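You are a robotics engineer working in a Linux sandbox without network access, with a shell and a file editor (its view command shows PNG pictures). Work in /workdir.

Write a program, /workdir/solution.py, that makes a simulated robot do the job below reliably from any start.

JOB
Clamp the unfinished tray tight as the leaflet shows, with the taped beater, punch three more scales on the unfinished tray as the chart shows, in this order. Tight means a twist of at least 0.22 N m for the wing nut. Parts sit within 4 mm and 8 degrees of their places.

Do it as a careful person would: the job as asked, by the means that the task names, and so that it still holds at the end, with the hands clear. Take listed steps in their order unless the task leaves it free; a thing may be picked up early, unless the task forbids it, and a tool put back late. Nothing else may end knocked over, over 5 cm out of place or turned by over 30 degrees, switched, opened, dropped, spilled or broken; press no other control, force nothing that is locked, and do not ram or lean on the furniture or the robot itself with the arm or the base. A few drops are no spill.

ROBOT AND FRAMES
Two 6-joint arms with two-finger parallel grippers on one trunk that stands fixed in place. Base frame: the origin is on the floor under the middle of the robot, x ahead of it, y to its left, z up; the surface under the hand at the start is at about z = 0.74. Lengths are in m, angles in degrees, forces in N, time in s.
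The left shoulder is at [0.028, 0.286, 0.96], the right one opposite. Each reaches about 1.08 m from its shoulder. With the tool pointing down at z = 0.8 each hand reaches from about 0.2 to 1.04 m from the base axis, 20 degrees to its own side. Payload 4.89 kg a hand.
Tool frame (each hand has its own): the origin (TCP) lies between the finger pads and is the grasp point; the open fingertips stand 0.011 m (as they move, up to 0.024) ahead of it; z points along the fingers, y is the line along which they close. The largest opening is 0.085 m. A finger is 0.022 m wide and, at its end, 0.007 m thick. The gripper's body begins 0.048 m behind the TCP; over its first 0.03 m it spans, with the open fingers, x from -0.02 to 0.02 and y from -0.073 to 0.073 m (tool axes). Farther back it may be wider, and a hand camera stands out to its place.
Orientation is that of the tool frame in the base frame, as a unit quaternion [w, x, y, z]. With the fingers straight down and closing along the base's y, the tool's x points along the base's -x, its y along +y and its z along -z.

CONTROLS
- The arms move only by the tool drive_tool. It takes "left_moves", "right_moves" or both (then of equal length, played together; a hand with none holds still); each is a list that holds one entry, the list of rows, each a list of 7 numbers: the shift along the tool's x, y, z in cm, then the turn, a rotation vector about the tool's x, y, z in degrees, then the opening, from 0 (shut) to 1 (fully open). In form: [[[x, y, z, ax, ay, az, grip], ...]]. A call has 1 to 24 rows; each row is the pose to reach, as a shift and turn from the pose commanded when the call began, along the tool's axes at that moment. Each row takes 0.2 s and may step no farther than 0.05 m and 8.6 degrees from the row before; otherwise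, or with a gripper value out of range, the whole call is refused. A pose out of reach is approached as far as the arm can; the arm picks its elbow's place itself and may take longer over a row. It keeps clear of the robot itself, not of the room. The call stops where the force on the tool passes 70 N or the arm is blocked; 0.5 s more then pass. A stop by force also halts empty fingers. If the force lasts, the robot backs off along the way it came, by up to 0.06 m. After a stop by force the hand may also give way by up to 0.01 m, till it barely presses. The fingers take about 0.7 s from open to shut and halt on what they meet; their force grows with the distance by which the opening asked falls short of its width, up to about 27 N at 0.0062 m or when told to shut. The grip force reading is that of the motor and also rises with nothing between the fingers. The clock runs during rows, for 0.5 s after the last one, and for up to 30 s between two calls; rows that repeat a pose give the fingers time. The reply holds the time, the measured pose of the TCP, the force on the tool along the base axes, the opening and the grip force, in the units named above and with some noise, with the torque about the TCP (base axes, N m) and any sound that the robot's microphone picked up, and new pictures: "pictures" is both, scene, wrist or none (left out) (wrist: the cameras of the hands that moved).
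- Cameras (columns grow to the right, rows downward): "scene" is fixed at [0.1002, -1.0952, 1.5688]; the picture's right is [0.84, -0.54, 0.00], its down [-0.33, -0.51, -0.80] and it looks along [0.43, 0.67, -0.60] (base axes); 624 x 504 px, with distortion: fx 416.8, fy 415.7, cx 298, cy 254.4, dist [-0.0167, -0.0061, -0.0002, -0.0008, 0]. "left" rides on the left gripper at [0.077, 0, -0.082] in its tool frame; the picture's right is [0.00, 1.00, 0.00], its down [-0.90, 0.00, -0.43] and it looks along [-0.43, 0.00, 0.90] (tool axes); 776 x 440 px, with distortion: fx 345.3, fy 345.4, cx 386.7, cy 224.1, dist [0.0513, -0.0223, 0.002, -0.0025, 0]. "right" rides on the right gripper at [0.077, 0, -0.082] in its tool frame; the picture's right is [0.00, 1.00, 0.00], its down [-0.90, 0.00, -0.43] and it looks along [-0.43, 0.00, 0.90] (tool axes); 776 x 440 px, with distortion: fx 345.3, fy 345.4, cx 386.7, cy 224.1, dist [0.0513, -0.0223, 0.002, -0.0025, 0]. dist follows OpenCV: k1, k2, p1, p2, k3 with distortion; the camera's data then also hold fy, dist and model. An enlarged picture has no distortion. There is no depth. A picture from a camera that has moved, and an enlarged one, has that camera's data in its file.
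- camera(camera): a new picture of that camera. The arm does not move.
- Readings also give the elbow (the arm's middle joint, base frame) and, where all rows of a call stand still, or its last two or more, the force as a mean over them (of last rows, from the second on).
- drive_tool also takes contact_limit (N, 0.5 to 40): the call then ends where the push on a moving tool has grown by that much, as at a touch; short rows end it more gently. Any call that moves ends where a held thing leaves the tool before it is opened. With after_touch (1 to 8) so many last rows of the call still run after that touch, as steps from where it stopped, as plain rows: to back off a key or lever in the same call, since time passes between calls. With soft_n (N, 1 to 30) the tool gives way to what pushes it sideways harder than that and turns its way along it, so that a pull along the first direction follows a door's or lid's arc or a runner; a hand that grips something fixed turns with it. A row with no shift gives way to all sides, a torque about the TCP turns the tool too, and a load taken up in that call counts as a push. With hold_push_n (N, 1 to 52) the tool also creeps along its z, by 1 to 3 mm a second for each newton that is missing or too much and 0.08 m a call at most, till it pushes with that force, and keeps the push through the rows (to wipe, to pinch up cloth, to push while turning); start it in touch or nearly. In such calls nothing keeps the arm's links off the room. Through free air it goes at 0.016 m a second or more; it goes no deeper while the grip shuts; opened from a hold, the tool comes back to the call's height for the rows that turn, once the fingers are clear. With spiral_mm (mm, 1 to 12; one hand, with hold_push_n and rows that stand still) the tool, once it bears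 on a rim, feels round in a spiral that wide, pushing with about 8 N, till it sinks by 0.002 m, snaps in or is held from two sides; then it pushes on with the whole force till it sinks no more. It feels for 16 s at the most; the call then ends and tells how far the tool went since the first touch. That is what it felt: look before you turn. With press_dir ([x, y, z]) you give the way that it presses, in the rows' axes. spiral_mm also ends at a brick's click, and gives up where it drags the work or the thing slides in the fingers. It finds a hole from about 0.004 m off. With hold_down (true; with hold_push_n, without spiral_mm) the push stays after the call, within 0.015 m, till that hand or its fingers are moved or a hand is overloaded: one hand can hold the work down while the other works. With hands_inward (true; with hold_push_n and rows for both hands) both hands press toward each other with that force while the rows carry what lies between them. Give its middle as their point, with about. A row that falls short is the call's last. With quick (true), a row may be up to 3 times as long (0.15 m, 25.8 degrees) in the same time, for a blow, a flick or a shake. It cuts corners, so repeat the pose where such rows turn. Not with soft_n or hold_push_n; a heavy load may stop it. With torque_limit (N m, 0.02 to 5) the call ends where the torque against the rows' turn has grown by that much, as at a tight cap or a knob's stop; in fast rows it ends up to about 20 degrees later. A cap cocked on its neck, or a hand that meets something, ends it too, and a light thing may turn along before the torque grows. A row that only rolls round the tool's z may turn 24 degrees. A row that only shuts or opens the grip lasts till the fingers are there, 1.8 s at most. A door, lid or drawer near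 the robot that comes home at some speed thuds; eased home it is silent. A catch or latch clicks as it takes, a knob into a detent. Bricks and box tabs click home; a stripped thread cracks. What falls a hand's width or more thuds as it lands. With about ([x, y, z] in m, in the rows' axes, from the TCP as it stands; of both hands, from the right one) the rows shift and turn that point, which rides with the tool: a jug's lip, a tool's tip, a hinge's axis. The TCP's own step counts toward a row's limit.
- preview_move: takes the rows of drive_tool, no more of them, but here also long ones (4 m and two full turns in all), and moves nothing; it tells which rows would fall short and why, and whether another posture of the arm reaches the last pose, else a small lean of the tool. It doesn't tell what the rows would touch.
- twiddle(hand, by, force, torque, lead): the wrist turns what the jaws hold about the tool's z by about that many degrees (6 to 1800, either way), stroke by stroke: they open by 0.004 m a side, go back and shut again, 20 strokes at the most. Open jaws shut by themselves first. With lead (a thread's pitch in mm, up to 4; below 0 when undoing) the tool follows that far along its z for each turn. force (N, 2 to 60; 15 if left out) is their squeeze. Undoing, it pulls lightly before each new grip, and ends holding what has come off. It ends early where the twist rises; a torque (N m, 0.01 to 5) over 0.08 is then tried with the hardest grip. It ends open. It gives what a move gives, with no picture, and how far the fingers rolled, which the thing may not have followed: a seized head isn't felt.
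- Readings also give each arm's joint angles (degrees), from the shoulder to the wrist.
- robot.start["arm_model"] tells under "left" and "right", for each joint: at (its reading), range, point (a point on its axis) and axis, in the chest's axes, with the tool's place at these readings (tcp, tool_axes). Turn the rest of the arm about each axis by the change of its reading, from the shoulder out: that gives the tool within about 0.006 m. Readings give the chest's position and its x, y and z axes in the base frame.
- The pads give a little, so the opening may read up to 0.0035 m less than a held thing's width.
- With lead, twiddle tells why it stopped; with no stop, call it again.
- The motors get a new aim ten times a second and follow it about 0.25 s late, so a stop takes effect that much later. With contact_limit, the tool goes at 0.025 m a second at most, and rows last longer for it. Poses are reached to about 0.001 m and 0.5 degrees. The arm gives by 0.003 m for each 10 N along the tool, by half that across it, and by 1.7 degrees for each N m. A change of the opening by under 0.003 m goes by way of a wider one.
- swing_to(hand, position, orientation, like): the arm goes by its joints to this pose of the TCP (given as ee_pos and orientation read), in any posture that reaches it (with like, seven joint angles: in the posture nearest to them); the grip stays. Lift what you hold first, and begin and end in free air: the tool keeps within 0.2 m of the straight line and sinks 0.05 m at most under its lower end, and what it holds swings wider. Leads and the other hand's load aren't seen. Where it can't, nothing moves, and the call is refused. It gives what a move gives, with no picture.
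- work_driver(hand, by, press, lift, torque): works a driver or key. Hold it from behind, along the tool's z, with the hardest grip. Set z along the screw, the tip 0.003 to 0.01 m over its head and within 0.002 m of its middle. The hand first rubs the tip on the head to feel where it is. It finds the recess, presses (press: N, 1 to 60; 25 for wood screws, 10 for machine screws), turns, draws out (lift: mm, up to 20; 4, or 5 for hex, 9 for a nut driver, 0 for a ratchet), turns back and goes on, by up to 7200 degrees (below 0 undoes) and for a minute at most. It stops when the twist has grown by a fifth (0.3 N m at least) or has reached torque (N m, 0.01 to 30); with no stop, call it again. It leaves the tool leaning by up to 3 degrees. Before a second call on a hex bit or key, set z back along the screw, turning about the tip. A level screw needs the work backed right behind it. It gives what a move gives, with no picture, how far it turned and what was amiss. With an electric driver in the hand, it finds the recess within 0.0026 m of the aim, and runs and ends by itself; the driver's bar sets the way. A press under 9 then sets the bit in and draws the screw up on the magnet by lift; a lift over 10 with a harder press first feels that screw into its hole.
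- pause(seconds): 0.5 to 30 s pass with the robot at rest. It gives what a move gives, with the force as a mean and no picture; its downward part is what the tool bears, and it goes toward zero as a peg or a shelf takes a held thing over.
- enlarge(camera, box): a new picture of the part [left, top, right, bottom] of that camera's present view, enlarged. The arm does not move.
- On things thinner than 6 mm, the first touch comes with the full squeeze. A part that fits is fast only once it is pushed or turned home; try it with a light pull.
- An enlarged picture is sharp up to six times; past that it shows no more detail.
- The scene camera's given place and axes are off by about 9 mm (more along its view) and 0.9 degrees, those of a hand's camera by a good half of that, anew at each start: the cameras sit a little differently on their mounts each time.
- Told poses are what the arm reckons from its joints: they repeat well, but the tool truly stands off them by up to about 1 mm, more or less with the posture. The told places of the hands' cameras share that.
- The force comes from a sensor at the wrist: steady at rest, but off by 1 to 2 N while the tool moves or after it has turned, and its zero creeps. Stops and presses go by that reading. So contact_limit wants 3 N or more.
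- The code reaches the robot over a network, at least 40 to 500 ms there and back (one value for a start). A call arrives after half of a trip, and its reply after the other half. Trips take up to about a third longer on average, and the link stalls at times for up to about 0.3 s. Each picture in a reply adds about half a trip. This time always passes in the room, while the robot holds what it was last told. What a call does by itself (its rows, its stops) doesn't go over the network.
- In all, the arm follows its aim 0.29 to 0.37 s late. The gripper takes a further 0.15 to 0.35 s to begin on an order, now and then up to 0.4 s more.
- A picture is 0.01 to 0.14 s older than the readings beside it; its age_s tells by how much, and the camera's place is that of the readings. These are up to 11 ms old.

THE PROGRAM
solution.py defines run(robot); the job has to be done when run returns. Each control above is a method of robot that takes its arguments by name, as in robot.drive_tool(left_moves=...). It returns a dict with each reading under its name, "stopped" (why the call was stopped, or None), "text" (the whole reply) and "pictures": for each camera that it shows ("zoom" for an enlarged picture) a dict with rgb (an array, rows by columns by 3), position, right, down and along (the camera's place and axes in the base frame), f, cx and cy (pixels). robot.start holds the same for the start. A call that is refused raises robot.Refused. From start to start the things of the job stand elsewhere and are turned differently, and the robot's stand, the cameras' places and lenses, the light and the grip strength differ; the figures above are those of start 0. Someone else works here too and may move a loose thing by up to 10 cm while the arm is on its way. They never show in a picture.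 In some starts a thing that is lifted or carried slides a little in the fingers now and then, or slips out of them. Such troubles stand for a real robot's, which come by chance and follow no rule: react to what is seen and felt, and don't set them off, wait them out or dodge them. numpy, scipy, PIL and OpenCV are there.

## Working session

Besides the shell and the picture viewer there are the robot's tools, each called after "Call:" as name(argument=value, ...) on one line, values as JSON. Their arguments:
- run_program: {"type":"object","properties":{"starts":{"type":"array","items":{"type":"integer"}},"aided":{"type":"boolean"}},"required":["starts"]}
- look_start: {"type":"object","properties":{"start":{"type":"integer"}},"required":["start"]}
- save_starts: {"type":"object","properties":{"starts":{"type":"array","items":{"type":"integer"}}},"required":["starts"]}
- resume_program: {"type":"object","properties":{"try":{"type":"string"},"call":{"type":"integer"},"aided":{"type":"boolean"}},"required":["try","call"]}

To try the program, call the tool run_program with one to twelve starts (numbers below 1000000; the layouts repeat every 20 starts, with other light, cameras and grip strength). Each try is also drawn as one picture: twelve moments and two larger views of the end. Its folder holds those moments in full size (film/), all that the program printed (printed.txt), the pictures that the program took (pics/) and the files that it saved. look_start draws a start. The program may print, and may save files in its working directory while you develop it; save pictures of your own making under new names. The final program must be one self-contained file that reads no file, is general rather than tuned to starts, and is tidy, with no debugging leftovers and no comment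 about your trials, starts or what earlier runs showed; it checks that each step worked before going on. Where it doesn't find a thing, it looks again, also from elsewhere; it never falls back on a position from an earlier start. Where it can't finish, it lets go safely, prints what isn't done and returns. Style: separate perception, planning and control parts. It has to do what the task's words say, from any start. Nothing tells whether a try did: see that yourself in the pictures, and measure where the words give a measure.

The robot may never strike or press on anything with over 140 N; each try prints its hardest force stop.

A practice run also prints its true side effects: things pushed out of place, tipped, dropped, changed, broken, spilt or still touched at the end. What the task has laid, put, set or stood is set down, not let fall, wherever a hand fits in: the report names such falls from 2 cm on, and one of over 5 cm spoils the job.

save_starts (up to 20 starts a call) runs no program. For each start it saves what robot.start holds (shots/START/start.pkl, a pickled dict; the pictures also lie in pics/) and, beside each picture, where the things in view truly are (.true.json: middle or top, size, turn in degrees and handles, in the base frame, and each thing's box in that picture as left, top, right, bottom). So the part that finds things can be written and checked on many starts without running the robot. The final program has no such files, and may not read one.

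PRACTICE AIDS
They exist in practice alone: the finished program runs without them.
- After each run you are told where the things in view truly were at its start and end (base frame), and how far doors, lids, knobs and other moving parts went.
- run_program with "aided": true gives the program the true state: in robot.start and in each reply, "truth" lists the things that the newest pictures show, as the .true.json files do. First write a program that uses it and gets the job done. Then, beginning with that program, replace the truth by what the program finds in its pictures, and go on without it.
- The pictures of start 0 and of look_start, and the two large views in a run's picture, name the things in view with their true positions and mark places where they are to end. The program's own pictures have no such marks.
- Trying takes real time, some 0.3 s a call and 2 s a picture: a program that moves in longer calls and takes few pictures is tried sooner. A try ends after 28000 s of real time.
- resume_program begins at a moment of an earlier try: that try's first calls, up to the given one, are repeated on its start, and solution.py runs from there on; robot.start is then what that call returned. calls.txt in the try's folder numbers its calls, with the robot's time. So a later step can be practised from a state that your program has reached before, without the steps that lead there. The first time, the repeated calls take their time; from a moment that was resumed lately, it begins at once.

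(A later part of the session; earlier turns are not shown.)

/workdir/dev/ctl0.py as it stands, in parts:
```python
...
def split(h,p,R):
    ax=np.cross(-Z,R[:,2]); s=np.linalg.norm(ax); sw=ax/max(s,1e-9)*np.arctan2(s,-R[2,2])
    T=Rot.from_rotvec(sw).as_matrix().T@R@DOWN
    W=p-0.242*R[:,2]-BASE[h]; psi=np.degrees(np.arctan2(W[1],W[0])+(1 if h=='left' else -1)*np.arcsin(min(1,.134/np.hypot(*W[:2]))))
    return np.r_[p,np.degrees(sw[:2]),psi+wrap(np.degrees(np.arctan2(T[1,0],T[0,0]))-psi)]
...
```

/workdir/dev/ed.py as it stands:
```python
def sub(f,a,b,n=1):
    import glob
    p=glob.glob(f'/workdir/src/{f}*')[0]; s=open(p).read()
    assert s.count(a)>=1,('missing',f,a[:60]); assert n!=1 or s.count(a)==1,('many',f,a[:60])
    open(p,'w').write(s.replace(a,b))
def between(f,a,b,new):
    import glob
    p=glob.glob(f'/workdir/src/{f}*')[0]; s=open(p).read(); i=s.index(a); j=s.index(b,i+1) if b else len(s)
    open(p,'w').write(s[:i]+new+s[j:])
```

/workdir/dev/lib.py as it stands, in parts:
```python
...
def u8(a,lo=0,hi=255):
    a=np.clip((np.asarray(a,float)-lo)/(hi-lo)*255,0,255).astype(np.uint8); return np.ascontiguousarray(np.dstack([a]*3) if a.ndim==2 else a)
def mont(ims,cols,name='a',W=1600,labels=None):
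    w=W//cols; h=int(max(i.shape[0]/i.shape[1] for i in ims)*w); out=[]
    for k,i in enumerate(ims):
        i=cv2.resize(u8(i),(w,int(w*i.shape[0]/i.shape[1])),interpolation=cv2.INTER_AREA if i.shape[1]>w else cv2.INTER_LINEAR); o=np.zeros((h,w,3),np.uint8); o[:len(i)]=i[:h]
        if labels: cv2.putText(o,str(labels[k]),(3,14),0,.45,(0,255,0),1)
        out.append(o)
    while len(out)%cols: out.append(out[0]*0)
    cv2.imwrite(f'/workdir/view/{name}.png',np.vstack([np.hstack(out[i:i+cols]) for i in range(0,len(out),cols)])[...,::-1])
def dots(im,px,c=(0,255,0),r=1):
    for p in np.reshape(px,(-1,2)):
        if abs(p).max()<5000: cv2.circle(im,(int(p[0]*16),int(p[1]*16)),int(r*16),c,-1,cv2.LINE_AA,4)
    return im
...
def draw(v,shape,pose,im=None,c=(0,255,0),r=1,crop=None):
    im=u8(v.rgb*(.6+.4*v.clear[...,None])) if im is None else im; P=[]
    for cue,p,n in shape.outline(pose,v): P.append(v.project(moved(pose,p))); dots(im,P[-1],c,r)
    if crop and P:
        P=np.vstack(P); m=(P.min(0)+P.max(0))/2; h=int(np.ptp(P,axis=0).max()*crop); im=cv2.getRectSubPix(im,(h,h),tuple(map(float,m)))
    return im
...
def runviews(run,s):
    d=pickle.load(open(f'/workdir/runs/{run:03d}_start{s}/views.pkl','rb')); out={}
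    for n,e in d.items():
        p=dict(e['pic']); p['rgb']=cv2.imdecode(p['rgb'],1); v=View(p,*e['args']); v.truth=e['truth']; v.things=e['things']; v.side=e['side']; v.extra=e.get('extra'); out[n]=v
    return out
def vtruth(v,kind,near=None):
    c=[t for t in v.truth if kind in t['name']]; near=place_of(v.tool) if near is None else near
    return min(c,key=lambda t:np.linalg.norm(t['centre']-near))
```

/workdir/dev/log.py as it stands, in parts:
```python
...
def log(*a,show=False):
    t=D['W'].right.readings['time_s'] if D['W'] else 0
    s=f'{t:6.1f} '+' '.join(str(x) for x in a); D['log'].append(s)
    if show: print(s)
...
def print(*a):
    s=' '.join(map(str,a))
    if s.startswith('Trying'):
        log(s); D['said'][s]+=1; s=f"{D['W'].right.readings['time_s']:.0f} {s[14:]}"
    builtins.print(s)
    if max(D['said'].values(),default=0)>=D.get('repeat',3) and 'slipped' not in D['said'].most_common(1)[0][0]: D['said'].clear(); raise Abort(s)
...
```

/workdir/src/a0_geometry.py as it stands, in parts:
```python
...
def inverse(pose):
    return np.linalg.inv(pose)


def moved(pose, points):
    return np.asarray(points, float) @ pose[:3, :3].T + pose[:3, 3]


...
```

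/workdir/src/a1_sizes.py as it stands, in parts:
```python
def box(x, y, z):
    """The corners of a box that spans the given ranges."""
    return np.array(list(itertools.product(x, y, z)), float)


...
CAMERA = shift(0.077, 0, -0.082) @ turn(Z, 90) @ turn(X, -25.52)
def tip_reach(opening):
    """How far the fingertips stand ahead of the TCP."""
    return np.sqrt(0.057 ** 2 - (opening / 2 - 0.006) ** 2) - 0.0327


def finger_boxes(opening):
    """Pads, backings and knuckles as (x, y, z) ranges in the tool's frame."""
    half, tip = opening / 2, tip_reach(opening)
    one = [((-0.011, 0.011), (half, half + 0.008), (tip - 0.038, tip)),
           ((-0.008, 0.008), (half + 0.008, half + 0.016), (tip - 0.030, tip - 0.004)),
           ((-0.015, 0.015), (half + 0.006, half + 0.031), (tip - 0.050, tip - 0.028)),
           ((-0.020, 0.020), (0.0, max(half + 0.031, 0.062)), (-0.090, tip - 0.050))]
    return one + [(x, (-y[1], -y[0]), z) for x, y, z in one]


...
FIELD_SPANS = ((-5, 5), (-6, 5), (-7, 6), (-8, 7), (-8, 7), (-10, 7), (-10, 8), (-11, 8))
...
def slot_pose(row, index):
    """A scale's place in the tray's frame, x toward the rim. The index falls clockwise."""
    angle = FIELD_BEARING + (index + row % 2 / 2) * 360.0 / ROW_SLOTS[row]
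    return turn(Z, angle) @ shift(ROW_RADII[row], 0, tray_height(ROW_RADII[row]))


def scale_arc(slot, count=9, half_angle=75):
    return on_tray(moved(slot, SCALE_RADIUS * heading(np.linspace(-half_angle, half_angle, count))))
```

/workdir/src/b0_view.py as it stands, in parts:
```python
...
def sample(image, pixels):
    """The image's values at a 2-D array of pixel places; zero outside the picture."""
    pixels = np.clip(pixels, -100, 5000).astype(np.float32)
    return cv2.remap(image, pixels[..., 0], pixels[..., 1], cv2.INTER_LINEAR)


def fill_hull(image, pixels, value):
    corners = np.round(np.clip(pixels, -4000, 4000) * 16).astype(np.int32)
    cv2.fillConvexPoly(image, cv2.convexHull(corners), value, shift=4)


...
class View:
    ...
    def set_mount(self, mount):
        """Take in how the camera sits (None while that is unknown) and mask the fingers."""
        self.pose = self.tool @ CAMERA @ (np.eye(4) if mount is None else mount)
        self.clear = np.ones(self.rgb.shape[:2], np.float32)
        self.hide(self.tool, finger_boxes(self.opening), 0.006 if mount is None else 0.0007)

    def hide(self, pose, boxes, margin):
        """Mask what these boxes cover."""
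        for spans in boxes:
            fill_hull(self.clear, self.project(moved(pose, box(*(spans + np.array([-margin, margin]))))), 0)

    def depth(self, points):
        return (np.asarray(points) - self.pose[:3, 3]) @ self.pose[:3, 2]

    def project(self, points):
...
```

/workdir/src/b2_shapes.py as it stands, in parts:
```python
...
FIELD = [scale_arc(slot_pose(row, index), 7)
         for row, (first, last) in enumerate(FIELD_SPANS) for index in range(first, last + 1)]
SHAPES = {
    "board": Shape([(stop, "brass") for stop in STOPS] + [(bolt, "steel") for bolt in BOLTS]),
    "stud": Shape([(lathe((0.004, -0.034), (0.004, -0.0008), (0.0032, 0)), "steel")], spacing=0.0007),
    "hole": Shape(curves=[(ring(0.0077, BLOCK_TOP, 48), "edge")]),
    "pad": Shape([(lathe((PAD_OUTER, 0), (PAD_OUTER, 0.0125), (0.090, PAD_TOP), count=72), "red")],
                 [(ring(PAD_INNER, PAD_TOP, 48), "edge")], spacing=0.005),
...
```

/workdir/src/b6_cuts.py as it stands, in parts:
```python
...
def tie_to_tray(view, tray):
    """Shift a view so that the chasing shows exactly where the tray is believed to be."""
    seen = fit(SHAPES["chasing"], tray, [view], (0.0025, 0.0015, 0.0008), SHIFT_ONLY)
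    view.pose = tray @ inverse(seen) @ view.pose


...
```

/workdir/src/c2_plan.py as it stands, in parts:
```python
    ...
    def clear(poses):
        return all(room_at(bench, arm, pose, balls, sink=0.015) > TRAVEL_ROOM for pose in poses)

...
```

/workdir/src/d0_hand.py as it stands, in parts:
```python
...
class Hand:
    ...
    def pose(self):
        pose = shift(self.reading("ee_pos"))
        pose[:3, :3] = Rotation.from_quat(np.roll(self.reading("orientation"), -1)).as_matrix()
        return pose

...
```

```bash
cd /workdir; ls -t view | head -30; ls runs | tail -20; cat runs/042_start32/log.txt | tail -90
```

```text
a.png
o.png
b.png
c.png
scenes3.png
scenes2.png
scenes1.png
scenes0.png
039_start26
039_start28
039_start29
039_start30
039_start31
039_start33
039_start35
039_start38
040_start20
040_start21
040_start22
040_start23
040_start28
040_start29
041_start28
041_start35
042_start21
042_start25
042_start28
042_start32
  47.6 survey None punch(739.0,80.4,748.0 y0.0 t0.0) tray(866.2,-555.1,740.0 y-144.6 t0.0) pad(794.1,-91.8,740.0 y-1.7 t0.0) beater(663.9,210.5,740.0 y0.7 t0.0) strap(407.6,-106.1,740.0 y128.5 t0.0) strap(409.3,-211.3,740.0 y164.8 t0.0) nut(391.0,-300.9,740.0 y-14.2 t0.0) nut(405.7,24.6,740.0 y84.6 t0.0) fronts [0.385 0.56 ]
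  99.3 studs None (555.0,99.4,860.7 y0.0 t0.0) (555.2,-258.6,860.7 y0.0 t0.0) (555.1,-79.6,740.0 y0.0 t0.0)
 106.7  confirm 35 pad 0.88 (794.0,-92.2,740.0 y-3.6 t0.0) err[-0.  -0.2  0. ] yaw67.4 tilt 0.0/0 
 111.6   touch False left [ 0.1 -0.5  0.6] F [-0.2  0.  -0.5]
 113.9 take 38 pad (789.9,-158.2,763.5 y176.6 t179.9) w 0.052 cost 0 
 119.2  load 41 pad slid [ 0.9 -0.6 -0. ] 0.0 err[-0.1  1.1  0.2] yaw67.2 tilt 0.4/0
 121.4    call 43 ['contact_limit'] stopped in row 13 (right hand): the force on the tool changed by as much as was asked; the commanded pose now  
 124.8   touch True left [0.3 0.4 8.2] F [ 0.2 -0.3 -1.9]
 128.2  confirm 46 pad 0.87 (556.1,-80.7,770.0 y0.1 t0.0) err[0.1 0.3 0. ] yaw67.1 tilt 0.0/0 
 128.2 put 46 (555.1,-79.6,770.0 y0.0 t0.0) 
 136.5  confirm 49 tray 1.04 (866.2,-555.1,740.0 y-144.6 t0.0) err[0.2 0.9 0. ] yaw0.4 tilt 0.0/0 
 141.4   touch False left [ 0.1 -0.3  0.1] F [-0.3 -0.9 -0.4]
 143.8 take 52 tray (808.7,-682.2,769.4 y155.3 t123.3) w 0.0055 cost 0 
 162.0    call 58 ['contact_limit'] stopped in row 16 (right hand): the force on the tool changed by as much as was asked; the commanded pose now  
 165.9   touch True left [ 0.1 -0.3  3.2] F [-0.2 -0.3 -2.3]
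 181.1  inspect 65 tray 1.30 (553.0,-77.6,784.0 y-89.1 t0.0) err[0.  0.4 0. ] yaw0.9 tilt 0.0/0 
 181.1 put 65 (555.1,-79.6,784.0 y-90.0 t0.0) 
 187.2  confirm 67 beater 0.75 (662.3,210.8,740.0 y0.8 t0.0) err[-0.7  0.8  0. ] yaw-0.2 tilt 0.0/0 
 192.2   touch False left [-0.1 -0.4 -0. ] F [ 0.4 -0.1 -0.1]
 194.5 take 70 beater (642.2,210.1,764.2 y-179.2 t179.8) w 0.0467 cost 0 
 210.0  confirm 74 punch 0.58 (739.6,80.1,748.0 y0.0 t0.0) err[0.6 0.1 0. ] yaw0.0 tilt 0.0/2 
 214.9   touch False left [0.2 0.1 0.3] F [ 0.1 -0.1  0.2]
 216.4 take 77 punch (739.8,80.1,846.4 y179.8 t179.7) w 0.01 cost 0 
 230.0  confirm 83 punch 0.76 (742.7,79.6,748.0 y-89.8 t0.0) err[ 3.8 -1.5  0. ] yaw0.2 tilt 0.0/2 
 234.9   touch False left [-0.3 -0.1  0.1] F [-0.7  0.7 -0.3]
 236.6 take 86 punch (735.3,85.8,815.1 y135.5 t124.9) w 0.0125 cost 0 
 238.9 == checkpoint tools 87
 238.9 slot (493.7,-146.6,795.0 y-130.7 t0.0)
 249.7  punch 92 0.00 (492.9,-147.4,835.4 y-130.7 t0.4) moved [0. 0. 0.] tie [-0.4 -1.6] err[ 1.1 -4.1  0.4] yaw-0.7 tilt 0.4/2 F [0.3 1.7 0.2]
 252.2    call 94 ['contact_limit'] stopped in row 10 (left hand): the force on the tool changed by as much as was asked; the commanded pose now l 
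 254.9   touch True left [-0.1  0.4  6.1] F [0.4 0.  0.4]
 256.0  punch 96 0.00 (493.8,-146.1,795.0 y-130.7 t0.2) moved [ 0.  0. -0.] tie [-0.5 -1.2] err[ 0.7 -3.  -0. ] yaw-0.7 tilt 0.2/2 F [0.7 0.4 2.5]
 256.0  load 97 beater slid [-0.1 -0.1  0. ] 0.0 err[-1.2 -0.1  0.7] yaw0.1 tilt 0.2/0
 271.8  punch 103 0.00 (494.1,-145.7,795.0 y-130.6 t0.2) moved [ 0.1  0.1 -0.1] tie [-0.7 -1. ] err[ 1.  -2.7 -0. ] yaw-0.6 tilt 0.2/2 F [0.  0.1 3.3]
 273.9 cut 105
 276.5    call 108 ['contact_limit'] stopped in row 9 (left hand): the force on the tool changed by as much as was asked; the commanded pose now li 
 279.1   touch True left [-0.2  0.3  6.2] F [0.  0.4 1.2]
 280.3  punch 110 0.00 (493.8,-146.4,795.0 y-130.6 t0.3) moved [ 0.2  0.1 -0.2] tie [-0.5 -0.9] err[ 1.7 -3.2 -0. ] yaw-0.6 tilt 0.3/2 F [-0.1 -0.3  3.4]
 280.3  load 111 beater slid [-3.4 -0.2  2.6] 0.3 err[-0.1  0.4 -0.5] yaw0.3 tilt 0.2/0
 296.0  punch 117 0.00 (492.8,-146.3,795.0 y-130.9 t0.3) moved [ 0.   0.  -0.1] tie [-0.3 -0.9] err[ 1.  -3.3 -0. ] yaw-0.9 tilt 0.3/2 F [-0.3  0.1  4. ]
 298.2 cut 119
 300.8    call 122 ['contact_limit'] stopped in row 9 (left hand): the force on the tool changed by as much as was asked; the commanded pose now li 
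 303.4   touch True left [-0.1 -0.1  6.2] F [-0.5 -0.1  0.7]
 304.5  punch 124 0.00 (494.0,-146.5,795.0 y-130.6 t0.2) moved [ 0.1  0.1 -0.2] tie [-0.3 -1. ] err[ 0.8 -3.5 -0. ] yaw-0.6 tilt 0.2/1 F [-1.2 -0.2  2.6]
 304.5  load 125 beater slid [-1.9  0.  -0.7] 0.6 err[-0.3 -0.  -0.4] yaw0.3 tilt 0.8/1
 320.5  punch 131 0.00 (494.5,-145.7,795.0 y-130.7 t0.4) moved [-0.1 -0.1  0.1] tie [-0.6 -1.2] err[ 1.2 -2.9 -0. ] yaw-0.7 tilt 0.4/1 F [-0.6  0.6  4. ]
 322.7 cut 133
 325.3    call 136 ['contact_limit'] stopped in row 10 (left hand): the force on the tool changed by as much as was asked; the commanded pose now l 
 328.1   touch True left [-0.   0.1  6. ] F [ 0.  -0.2  1.5]
 329.2  punch 138 0.00 (493.4,-146.8,795.0 y-130.7 t0.3) moved [-0. -0.  0.] tie [-0.5 -1.1] err[ 0.5 -3.6 -0. ] yaw-0.7 tilt 0.3/2 F [-0.3  0.1  3.1]
 329.2  load 139 beater slid [-1.4 -0.2  1.1] 0.4 err[ 0.  -0.1 -0.8] yaw0.0 tilt 1.4/1
 345.2  punch 145 0.00 (493.5,-146.0,795.0 y-130.7 t0.3) moved [-0.1 -0.1  0.1] tie [-0.7 -1.2] err[ 0.7 -3.9 -0. ] yaw-0.7 tilt 0.3/1 F [ 0.3 -0.4  3.8]
 347.4 cut 147
 350.2    call 150 ['contact_limit'] stopped in row 10 (left hand): the force on the tool changed by as much as was asked; the commanded pose now l 
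 352.9   touch True left [0.1 0.5 6.3] F [-0.4 -0.2  0.7]
 354.0  punch 152 0.00 (494.3,-145.7,795.0 y-130.7 t0.3) moved [ 0.1  0.1 -0.2] tie [-0.5 -1.2] err[ 1.  -3.8 -0. ] yaw-0.7 tilt 0.3/1 F [-0.5 -0.4  2.7]
 356.9    call 155 ['contact_limit'] stopped in row 10 (left hand): the force on the tool changed by as much as was asked; the commanded pose now l 
 359.7   touch True left [ 0.2 -0.6  5.9] F [-0.5 -0.7  1.6]
 360.8  punch 157 0.00 (493.5,-147.1,795.0 y-130.6 t0.2) moved [-0.1 -0.1  0.1] tie [-0.5 -1.2] err[ 0.7 -3.1 -0. ] yaw-0.6 tilt 0.2/1 F [-0.6 -0.9  3.5]
 360.8  load 158 beater slid [-2.1 -0.2  0.5] 0.8 err[ 0.4 -0.2 -1. ] yaw-0.5 tilt 2.0/2
 376.7  punch 164 0.00 (493.3,-146.7,795.0 y-130.8 t0.3) moved [ 0.1  0.1 -0.1] tie [-0.6 -1.1] err[ 0.5 -3.6 -0. ] yaw-0.8 tilt 0.3/1 F [-0.1  0.3  4.4]
 378.9 cut 166
 381.6    call 169 ['contact_limit'] stopped in row 9 (left hand): the force on the tool changed by as much as was asked; the commanded pose now li 
 384.2   touch True left [-0.1  0.   6. ] F [-0.4 -0.5  1.1]
 385.4  punch 171 0.00 (493.7,-146.3,795.0 y-130.8 t0.2) moved [-0. -0.  0.] tie [-0.5 -1.3] err[ 0.6 -3.4 -0. ] yaw-0.8 tilt 0.2/1 F [0.  0.2 3.1]
 385.4  load 172 beater slid [-1.4 -0.1 -0. ] 0.1 err[ 0.5 -0.3 -2.2] yaw-0.6 tilt 1.8/2
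 398.0  load 177 beater slid [-0.7  0.1 -0. ] 0.0 err[-0.2  0.3 -3.1] yaw0.4 tilt 0.4/2
 413.7  punch 183 0.00 (493.5,-146.5,795.0 y-130.7 t0.1) moved [ 0.  0. -0.] tie [-0.4 -0.7] err[ 0.4 -3.5 -0. ] yaw-0.7 tilt 0.1/0 F [-0.3 -0.3  3.5]
 415.9 cut 185
 415.9 end calls 186 cpu 39
```

```bash
cd /workdir/dev; export OMP_NUM_THREADS=1; python -c "
from lib import *
V=runviews(42,32)
ns=[90,92,96,97,105,106,119,120,133,134,147,148,166,167,185,186]
print(sorted(V)[-36:])
ns=[n for n in ns if n in V]
mont([V[n].rgb*(.6+.4*V[n].clear[...,None]) for n in ns],4,labels=ns)
for n in (92,96,97): print(n,V[n].tool)
print(CAMERA)
"
```

```text
[74, 83, 90, 92, 96, 97, 103, 105, 106, 110, 111, 117, 119, 120, 124, 125, 131, 133, 134, 138, 139, 145, 147, 148, 152, 157, 158, 164, 166, 167, 171, 172, 177, 183, 185, 186]
92 [[-0.9975 -0.0708 -0.0007  0.4047]
 [-0.0708  0.9975  0.0005 -0.2845]
 [ 0.0007  0.0006 -1.      0.9509]
 [ 0.      0.      0.      1.    ]]
96 [[-0.9975 -0.0708 -0.0007  0.4047]
 [-0.0708  0.9975  0.0003 -0.2848]
 [ 0.0007  0.0003 -1.      0.9509]
 [ 0.      0.      0.      1.    ]]
97 [[-0.9975 -0.0708 -0.0007  0.4047]
 [-0.0708  0.9975  0.0003 -0.2848]
 [ 0.0007  0.0004 -1.      0.9509]
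 [ 0.      0.      0.      1.    ]]
[[ 0.     -0.9024 -0.4308  0.077 ]
 [ 1.      0.      0.      0.    ]
 [ 0.     -0.4308  0.9024 -0.082 ]
 [ 0.      0.      0.      1.    ]]
```

View /workdir/view/a.png

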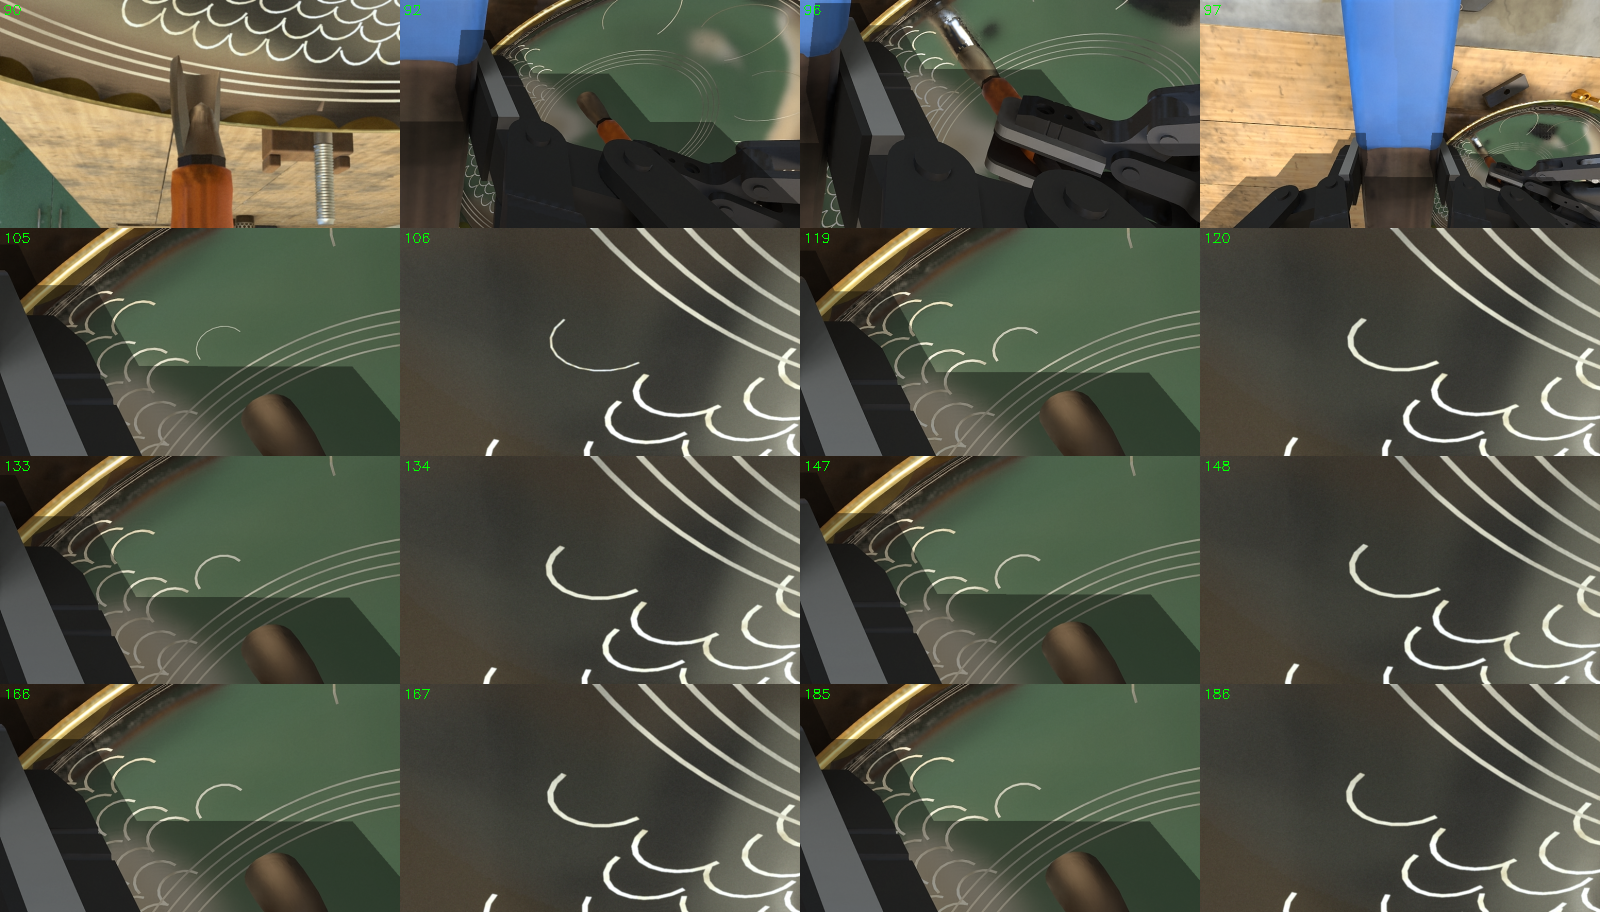

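```bash
cd /workdir/dev; export OMP_NUM_THREADS=1; grep -h "cut\|confirm.*punch" ../runs/042_start2[15]/log.txt | head -30; cat > t11.py <<'E'
from lib import *
def ortho(v,slot,h=.018,n=400):
    g=np.linspace(-h,h,n); P=np.stack([*np.meshgrid(-g,-g,indexing='ij'),np.zeros((n,n))],-1)
    return sample(v.rgb,v.project(moved(slot,P)))
ims=[];lab=[]
for s in(32,25,21):
    V=runviews(42,s); cuts=[int(l.split()[2]) for l in open(f'../runs/042_start{s}/log.txt') if ' cut ' in l]
    for n in cuts[:2]+cuts[-1:]:
        for k in(n,n+1):
            v=V[k]; tray=[p for kd,p in v.things if kd=='tray'][0]; slot=tray@slot_pose(2,FIELD_SPANS[2][0]-1)
            p0=v.pose.copy(); tie_to_tray(v,tray)
            im=u8(ortho(v,slot))
            for a in FIELD+[scale_arc(inverse(tray)@slot,15)]:
                q=moved(inverse(slot)@tray,a); dots(im,200-q[:,[1,0]]/.018*200,(255,0,0),1.5)
            ims.append(im); lab.append(f'{s} {k} {(1000*(v.pose-p0)[:2,3]).round(1)}')
mont(ims,6,labels=lab)
E
python t11.py
```

```text
 198.6  confirm 73 punch 0.66 (638.1,-70.3,748.0 y0.0 t0.0) err[-0.9 -0.3  0. ] yaw0.0 tilt 0.0/2 
 218.1  confirm 82 punch 0.80 (638.9,-68.0,748.0 y-89.7 t0.6) err[-0.  -0.5  0. ] yaw0.3 tilt 0.6/3 
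 270.5 cut 111
 309.0 cut 136
 335.3 cut 151
 361.4 cut 166
 256.2  confirm 93 punch 0.72 (687.7,-19.5,748.0 y0.0 t0.0) err[-1.3  0.5  0. ] yaw0.0 tilt 0.0/2 
 277.1  confirm 102 punch 0.78 (689.6,-16.8,748.2 y-89.9 t0.5) err[0.5 0.8 0.2] yaw0.1 tilt 0.5/3 
 322.1 cut 124
 347.5 cut 138
 379.4 cut 157
 411.5 cut 176
 436.7 cut 190
 474.7 cut 209
```

View /workdir/view/a.png

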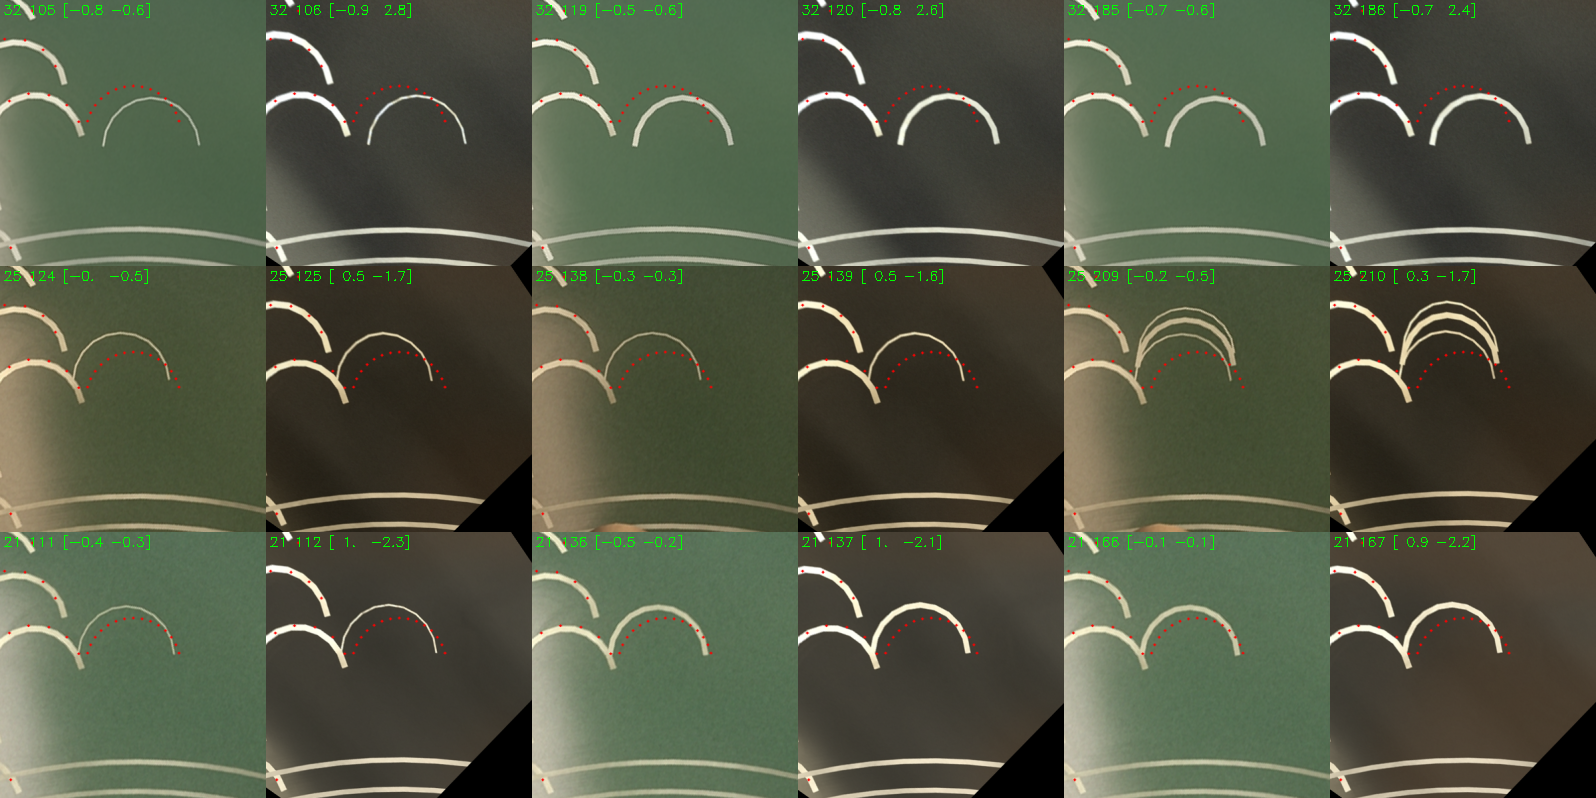

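```bash
cd /workdir; grep -v "call\|touch" runs/042_start25/log.txt | sed -n '/checkpoint/,$p' | cut -c1-170; grep -v "touch\|contact_limit" runs/042_start21/log.txt | sed -n '/checkpoint/,$p' | cut -c1-170 | head -40
```

```text
 286.3 == checkpoint tools 106
 286.3 slot (443.8,-250.8,795.0 y-132.8 t0.0)
 297.2  punch 111 0.00 (443.9,-251.0,835.3 y-132.9 t0.2) moved [0. 0. 0.] tie [ 0.  -1.1] err[0.9 1.1 0.3] yaw-0.9 tilt 0.2/3 F [0.1 0.9 0.3]
 303.6  punch 115 0.00 (443.8,-250.9,795.0 y-132.8 t0.3) moved [ 0.1  0.1 -0.1] tie [-0.2 -1. ] err[ 0.7  1.3 -0. ] yaw-0.8 tilt 0.3/3 F [-0.4  0.1  3. ]
 303.6  load 116 beater slid [-0.1  0.3  0.1] 0.0 err[-1.1 -0.2  2. ] yaw-0.2 tilt 0.2/2
 319.8  punch 122 0.00 (444.3,-250.0,795.0 y-132.8 t0.3) moved [ 0.1  0.1 -0.1] tie [ 0.3 -1.1] err[ 1.1  0.9 -0. ] yaw-0.8 tilt 0.3/3 F [-0.2  0.3  3.4]
 322.1 cut 124
 329.0  punch 129 0.00 (444.0,-251.0,795.0 y-133.2 t0.1) moved [-0.2 -0.2  0.3] tie [ 0.2 -1.1] err[ 0.  1. -0.] yaw-0.2 tilt 0.1/3 F [0.7 0.6 2.1]
 329.0  load 130 beater slid [-2.7 -0.1  2.7] 0.7 err[ 0.3 -0.1 -1.4] yaw0.2 tilt 0.7/0
 345.3  punch 136 0.00 (444.6,-250.9,795.0 y-133.2 t0.2) moved [ 0.1  0.1 -0.1] tie [ 0.1 -0.8] err[ 0.5  1.3 -0. ] yaw-0.2 tilt 0.2/3 F [0.1 0.3 2.6]
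 347.5 cut 138
 353.8  punch 143 0.00 (445.2,-249.8,795.0 y-132.8 t0.2) moved [ 1.4  1.2 -2. ] tie [-0.1 -0.9] err[ 2.2  2.3 -0. ] yaw-0.8 tilt 0.2/3 F [-0.2 -0.1  2.7]
 360.9  punch 148 0.00 (443.8,-250.6,795.0 y-132.8 t0.2) moved [ 0.1  0.1 -0.1] tie [-0.1 -0.9] err[ 2.8  2.5 -0. ] yaw-0.8 tilt 0.2/3 F [0.  0.  3.4]
 360.9  load 149 beater slid [-1.3 -0.2  0.4] 2.3 err[ 0.1 -0.6 -1.2] yaw-0.2 tilt 2.7/2
 377.1  punch 155 0.00 (444.6,-249.9,795.0 y-133.0 t0.2) moved [ 0.1  0.1 -0.2] tie [-0.1 -1.4] err[ 2.4  3.  -0. ] yaw-1.0 tilt 0.2/3 F [-0.3  0.   3.7]
 379.4 cut 157
 385.7  punch 162 0.00 (444.6,-249.6,795.0 y-133.0 t0.1) moved [ 1.   0.8 -1.4] tie [-0.  -1.3] err[ 3.5  3.4 -0. ] yaw-1.0 tilt 0.1/3 F [-0.1 -0.6  2.8]
 392.9  punch 167 0.00 (443.9,-251.2,795.0 y-132.9 t0.4) moved [ 0.  0. -0.] tie [ 0.  -1.3] err[ 3.9  3.2 -0. ] yaw-0.9 tilt 0.4/3 F [ 1.1 -0.2  3.4]
 392.9  load 168 beater slid [-0.5 -0.  -0. ] 0.0 err[-1.6 -0.9  1.7] yaw0.2 tilt 2.8/1
 409.2  punch 174 0.00 (444.0,-251.0,795.0 y-132.8 t0.1) moved [ 0.   0.  -0.1] tie [ 0.4 -0.8] err[ 3.  3. -0.] yaw-0.8 tilt 0.1/3 F [0.5 0.  4.3]
 411.5 cut 176
 418.1  punch 181 0.00 (443.5,-250.9,795.0 y-132.9 t0.2) moved [-0. -0.  0.] tie [ 0.3 -1. ] err[ 2.7  3.2 -0. ] yaw-0.9 tilt 0.2/3 F [-0.2  0.7  1.7]
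 418.1  load 182 beater slid [-2.8  0.1  1.8] 0.9 err[ 0.1  0.  -0.6] yaw-0.2 tilt 4.0/3
 434.4  punch 188 0.00 (443.4,-250.8,795.0 y-132.9 t0.0) moved [ 0.1  0.1 -0.1] tie [-0.2 -1.4] err[ 2.4  3.2 -0. ] yaw-0.9 tilt 0.0/3 F [0.6 0.8 3. ]
 436.7 cut 190
 443.4  punch 195 0.00 (443.9,-251.1,795.0 y-132.8 t0.1) moved [ 0.1  0.1 -0.1] tie [ 0.2 -1.2] err[ 3.   2.9 -0. ] yaw-0.8 tilt 0.1/3 F [-0.2  0.7  2. ]
 443.4  load 196 beater slid [-1.7  0.  -1.3] 2.6 err[-0.3 -0.2 -0.9] yaw0.3 tilt 6.3/6
 456.5  load 201 beater slid [ 0.7 -0.2  0.1] 0.0 err[-1.  -0.8 -2.7] yaw0.1 tilt 0.2/3
 472.5  punch 207 0.00 (444.2,-250.7,795.0 y-132.8 t0.0) moved [ 0.1  0.1 -0.2] tie [ 0.4 -1.1] err[ 3.1  3.3 -0. ] yaw-0.8 tilt 0.0/2 F [0.1 0.6 3. ]
 474.7 cut 209
 226.4 == checkpoint tools 86
 226.4 slot (394.8,-295.6,795.0 y-130.7 t0.0)
 237.8  punch 92 0.00 (394.2,-296.1,835.0 y-131.0 t0.3) moved [0. 0. 0.] tie [-0.1 -0.7] err[-0.1 -0.9  0. ] yaw-0.0 tilt 0.3/3 F [ 0.1 -0.1 -2.7]
 243.7  punch 96 0.00 (395.7,-295.7,795.0 y-130.5 t0.3) moved [ 0.  0. -0.] tie [-0.2 -0.4] err[ 0.4 -0.6 -0. ] yaw0.5 tilt 0.3/3 F [-0.2  0.2  2.4]
 250.1  punch 101 0.00 (394.5,-295.4,795.0 y-131.0 t0.4) moved [ 0.1  0.1 -0.2] tie [-0.2 -0.5] err[-0.2 -0.3 -0. ] yaw-0.0 tilt 0.4/3 F [ 0.2 -0.5  2.8]
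 250.1  load 102 beater slid [-0.4 -1.   0. ] 0.1 err[ 0.1 -0.9 -0.8] yaw-0.2 tilt 0.2/0
 268.5  punch 109 0.00 (395.1,-295.1,795.0 y-131.0 t0.4) moved [ 0.1  0.1 -0.1] tie [-0.1 -0.4] err[ 0.4 -0.  -0. ] yaw-0.0 tilt 0.4/3 F [-0.2  0.5  3.2]
 270.5 cut 111
 276.7  punch 116 0.00 (395.7,-295.6,795.0 y-130.6 t0.2) moved [ 0.1  0.1 -0.2] tie [-0.1 -0.4] err[ 0.6 -0.5 -0. ] yaw0.4 tilt 0.2/3 F [-0.4 -0.1  2.7]
 283.4  punch 121 0.00 (394.9,-295.0,795.0 y-131.1 t0.3) moved [-0.1 -0.1  0.2] tie [-0.1 -0.4] err[ 1.  -0.2 -0. ] yaw-0.1 tilt 0.3/3 F [-0.7 -0.1  3.3]
 289.7  punch 126 0.00 (394.8,-295.4,795.0 y-130.6 t0.3) moved [-0. -0.  0.] tie [-0.1 -0.4] err[-0.  -0.6 -0. ] yaw0.4 tilt 0.3/2 F [0.  0.  3.1]
 289.7  load 127 beater slid [ -6.4  -0.  -11.8] 6.7 err[ 0.5 -1.1 -1.6] yaw-0.1 tilt 6.8/7
 307.0  punch 134 0.00 (394.6,-295.2,795.0 y-130.8 t0.3) moved [-0.1 -0.1  0.1] tie [-0.3 -0.1] err[ 0.6 -0.4 -0. ] yaw0.2 tilt 0.3/2 F [0.1 0.4 3.4]
 309.0 cut 136
 315.2  punch 141 0.00 (394.4,-295.8,795.0 y-130.8 t0.3) moved [ 0.1  0.  -0.1] tie [-0.3 -0.2] err[ 0.5 -0.6 -0. ] yaw0.2 tilt 0.3/2 F [ 0.3 -0.4  3.2]
 315.2  load 142 beater slid [-1.3 -0.3  3.2] 0.4 err[-8.6 -2.2 -3.7] yaw-0.2 tilt 6.1/7
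 333.2  punch 149 0.00 (394.6,-295.6,795.0 y-130.6 t0.2) moved [-0. -0.  0.] tie [-0.1 -0.4] err[-0.5 -0.5 -0. ] yaw-0.6 tilt 0.2/2 F [0.1 0.1 3.3]
 335.3 cut 151
 341.6  punch 156 0.00 (395.1,-295.5,795.0 y-130.5 t0.2) moved [ 0.   0.  -0.1] tie [ 0.  -0.5] err[ 0.2 -0.6 -0. ] yaw-0.5 tilt 0.2/2 F [-0.8 -0.1  2.6]
 341.6  load 157 beater slid [-1.1  0.2 -1.7] 2.4 err[-11.9  -1.6  -4.5] yaw-0.1 tilt 8.5/9
 359.4  punch 164 0.00 (395.4,-295.1,795.0 y-131.0 t0.1) moved [-0.1 -0.1  0.2] tie [ 0.1 -0.1] err[ 0.4 -0.2 -0. ] yaw0.0 tilt 0.1/2 F [-0.8  0.   3.2]
 361.4 cut 166
 367.7  punch 171 0.00 (394.0,-295.8,795.0 y-130.5 t0.4) moved [ 0.  0. -0.] tie [ 0.2 -0.2] err[ 0.3 -0.7 -0. ] yaw-0.5 tilt 0.4/2 F [ 0.5 -0.2  2.2]
 374.0  punch 176 0.00 (395.1,-296.2,795.0 y-131.0 t0.4) moved [ 0.  0. -0.] tie [ 0.1 -0.1] err[-0.2 -0.1 -0. ] yaw0.0 tilt 0.4/2 F [-0.1  0.2  2.2]
 380.5  punch 181 0.00 (395.1,-295.7,795.0 y-130.9 t0.3) moved [ 0.1  0.1 -0.1] tie [ 0.2 -0.2] err[ 0.3 -0.5 -0. ] yaw0.1 tilt 0.3/2 F [-0.1  0.1  2.8]
 380.5  load 182 beater slid [ 8.7 -0.5  9.3] 17.3 err[-19.8  -3.4   0.3] yaw-1.1 tilt 8.9/8
 380.5    call 183 [] stopped in row 11 (right hand): the arm was blocked (forearm on the robot's body); the commanded pose is now t 
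 384.3 EXC Traceback (most recent call last):
  File "solution.py", line 1949, in run
    try: (globals().get('experiment') or _run)(Spy(robot))
         ~~~~~~~~~~~~~~~~~~~~~~~~~~~~~~~~~~~~~^^^^^^^^^^^^
  File "solution.py", line 1990, in experiment
    for k in range(n): p.strike(slot)
                       ~~~~~~~~^^^^^^
  File "solution.py", line 1861, in strike
    hand.move(raised(hand.pose, 0.03), swing[0])
    ~~~~~~~~~^^^^^^^^^^^^^^^^^^^^^^^^^^^^^^^^^^^
  File "solution.py", line 1357, in move
    raise Trouble(f"the {self.side} hand was stopped on its way")
<run_path>.Trouble: the right hand was stopped on its way
```

```bash
cd /workdir/dev; export OMP_NUM_THREADS=1; python -c "
from lib import *
ims=[];lab=[]
for s,ns in((21,(102,127,142,157,182)),(25,(116,196,201)),(32,(177,))):
  V=runviews(42,s)
  for n in ns:
    v=V[n]; p=[p for k,p in v.things if k=='beater'][0]; t=vtruth(v,'beater')
    ims.append(draw(v,SHAPES['beater'],p)); lab.append(f'{s} {n} '+str((1000*moved(inverse(v.tool),t['centre'])).round())+str(t['tilt']))
mont(ims,3,labels=lab)
"
```

```text
(no output)
```

View /workdir/view/a.png

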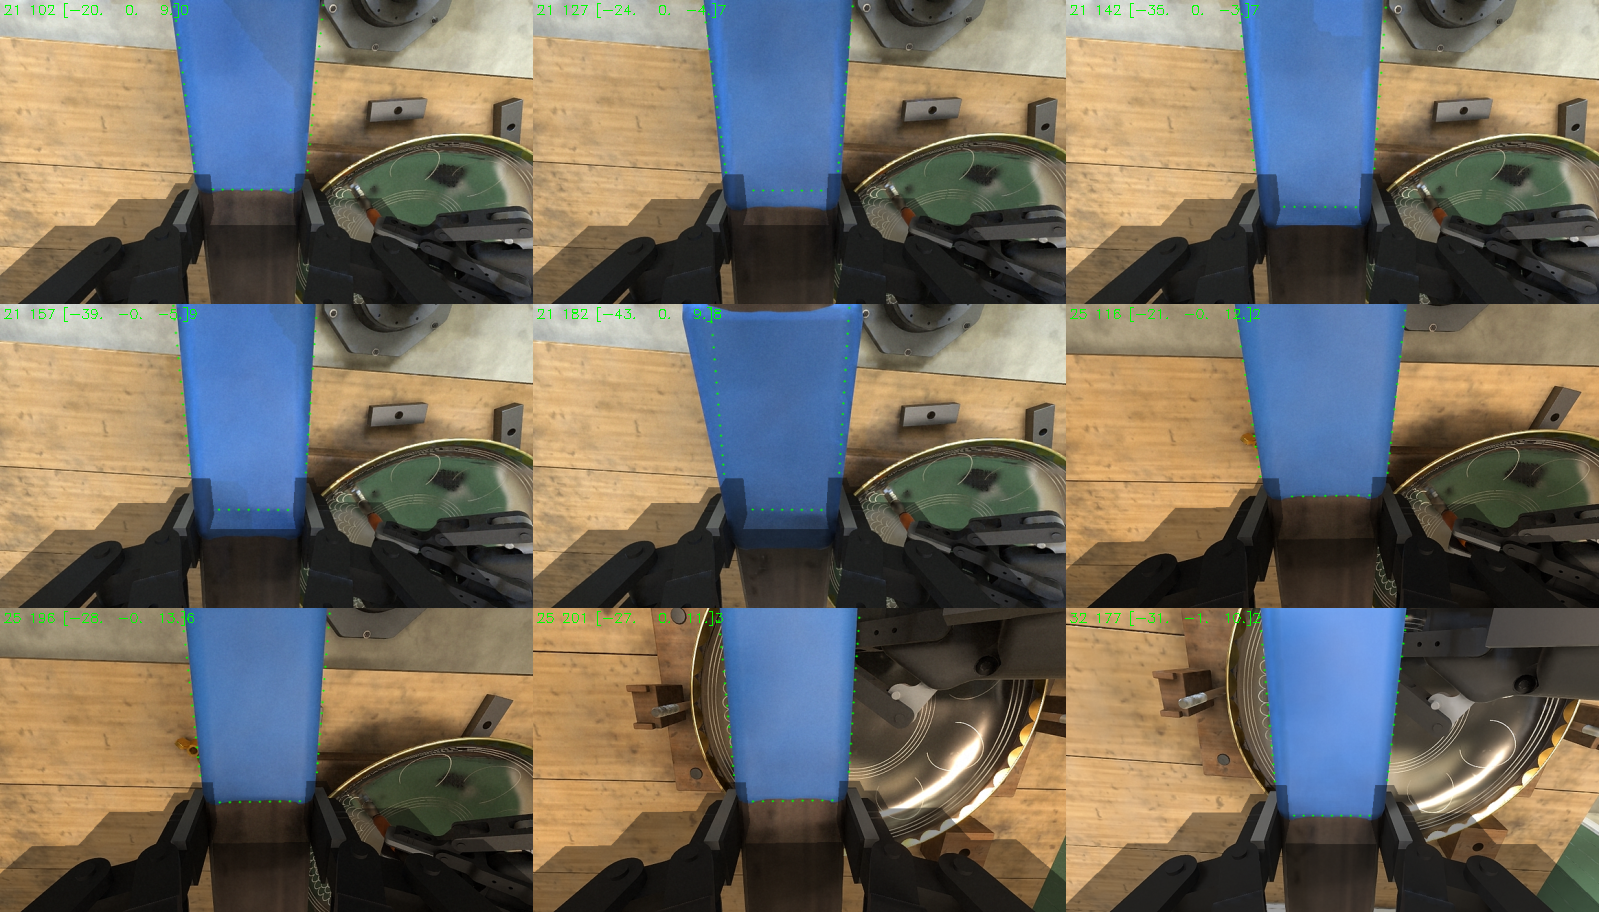

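```bash
cd /workdir/dev; export OMP_NUM_THREADS=1; grep -n -A4 "def index" par0.py; ls ../shots | tr '\n' ' '; grep -n "finger_boxes" ../src/*.py; python - <<'E'
from ed import *
between('a0','def finger_boxes',None,'''def finger_solids(opening):
    """The corners of the pads, backings, knuckles and links in the tool's frame."""
    half, tip = opening / 2, tip_reach(opening)
    one = [box((-0.011, 0.011), (half, half + 0.008), (tip - 0.038, tip)),
           box((-0.008, 0.008), (half + 0.008, half + 0.016), (tip - 0.030, tip - 0.004)),
           box((-0.015, 0.015), (half + 0.006, half + 0.031), (tip - 0.050, tip - 0.030)),
           np.vstack([box((-0.020, 0.020), (half + 0.002, half + 0.031), (tip - 0.048,)),
                      box((-0.020, 0.020), (0.007, 0.063 + 0.22 * half), (-0.090, -0.075))])]
    return one + [corners * [1, -1, 1] for corners in one]


''')
sub('b0','''finger_boxes(self.opening), 0.006 if mount is None else 0.0007)''','''finger_solids(self.opening), 0.006 if mount is None else 0.0007)''')
between('b0','    def hide(self','    def depth','''    def hide(self, pose, solids, margin):
        """Mask what these convex solids cover."""
        for corners in solids:
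            grown = (corners[:, None] + box(*[(-margin, margin)] * 3)).reshape(-1, 3)
            fill_hull(self.clear, self.project(moved(pose, grown)), 0)

''')
from lib import *
ims=[];lab=[]
for r,s in((42,32),(40,20),(40,22)):
  V=runviews(r,s); seen=set()
  for n,v in V.items():
    k=(round(v.opening,2),v.side)
    if k in seen or n<24 or v.focal[0]>1100: continue
    seen.add(k); im=u8(255*(v.rgb/255)**.6); c=cv2.findContours((v.clear>0).astype(np.uint8),cv2.RETR_LIST,1)[0]; cv2.drawContours(im,c,-1,(0,255,0),1); ims.append(im); lab.append(f'{s} {n} {v.opening}')
mont(ims[:12],3,labels=lab)
E
```

```text
3:def index(robot): return int(np.argmin(np.linalg.norm(np.c_[KEYS,ZS]-robot.start['left_ee_pos'],axis=1)))
4-def prep(robot):
5-    g=Rig(robot); L=Arm(g,'left'); A=Arm(g,'right')
6-    B=np.array([.4553,-.13,0]); L.move([.35,.55,1.1],DOWN); A.grip=.88
7-    for k in range(4):
0 1 10 108 11 12 128 13 14 148 15 16 168 17 18 188 19 2 208 228 248 28 3 4 48 5 6 68 7 8 88 9 ../src/a1_sizes.py:21:def finger_boxes(opening):
../src/b0_view.py:55:        self.hide(self.tool, finger_boxes(self.opening), 0.006 if mount is None else 0.0007)
../src/d3_punch.py:55:        view.hide(self.left.pose, finger_boxes(self.left.width), 0.002)Traceback (most recent call last):
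  File "<stdin>", line 2, in <module>
  File "/workdir/dev/ed.py", line 8, in between
    p=glob.glob(f'/workdir/src/{f}*')[0]; s=open(p).read(); i=s.index(a); j=s.index(b,i+1) if b else len(s)
                                                              ~~~~~~~^^^
ValueError: substring not found
```

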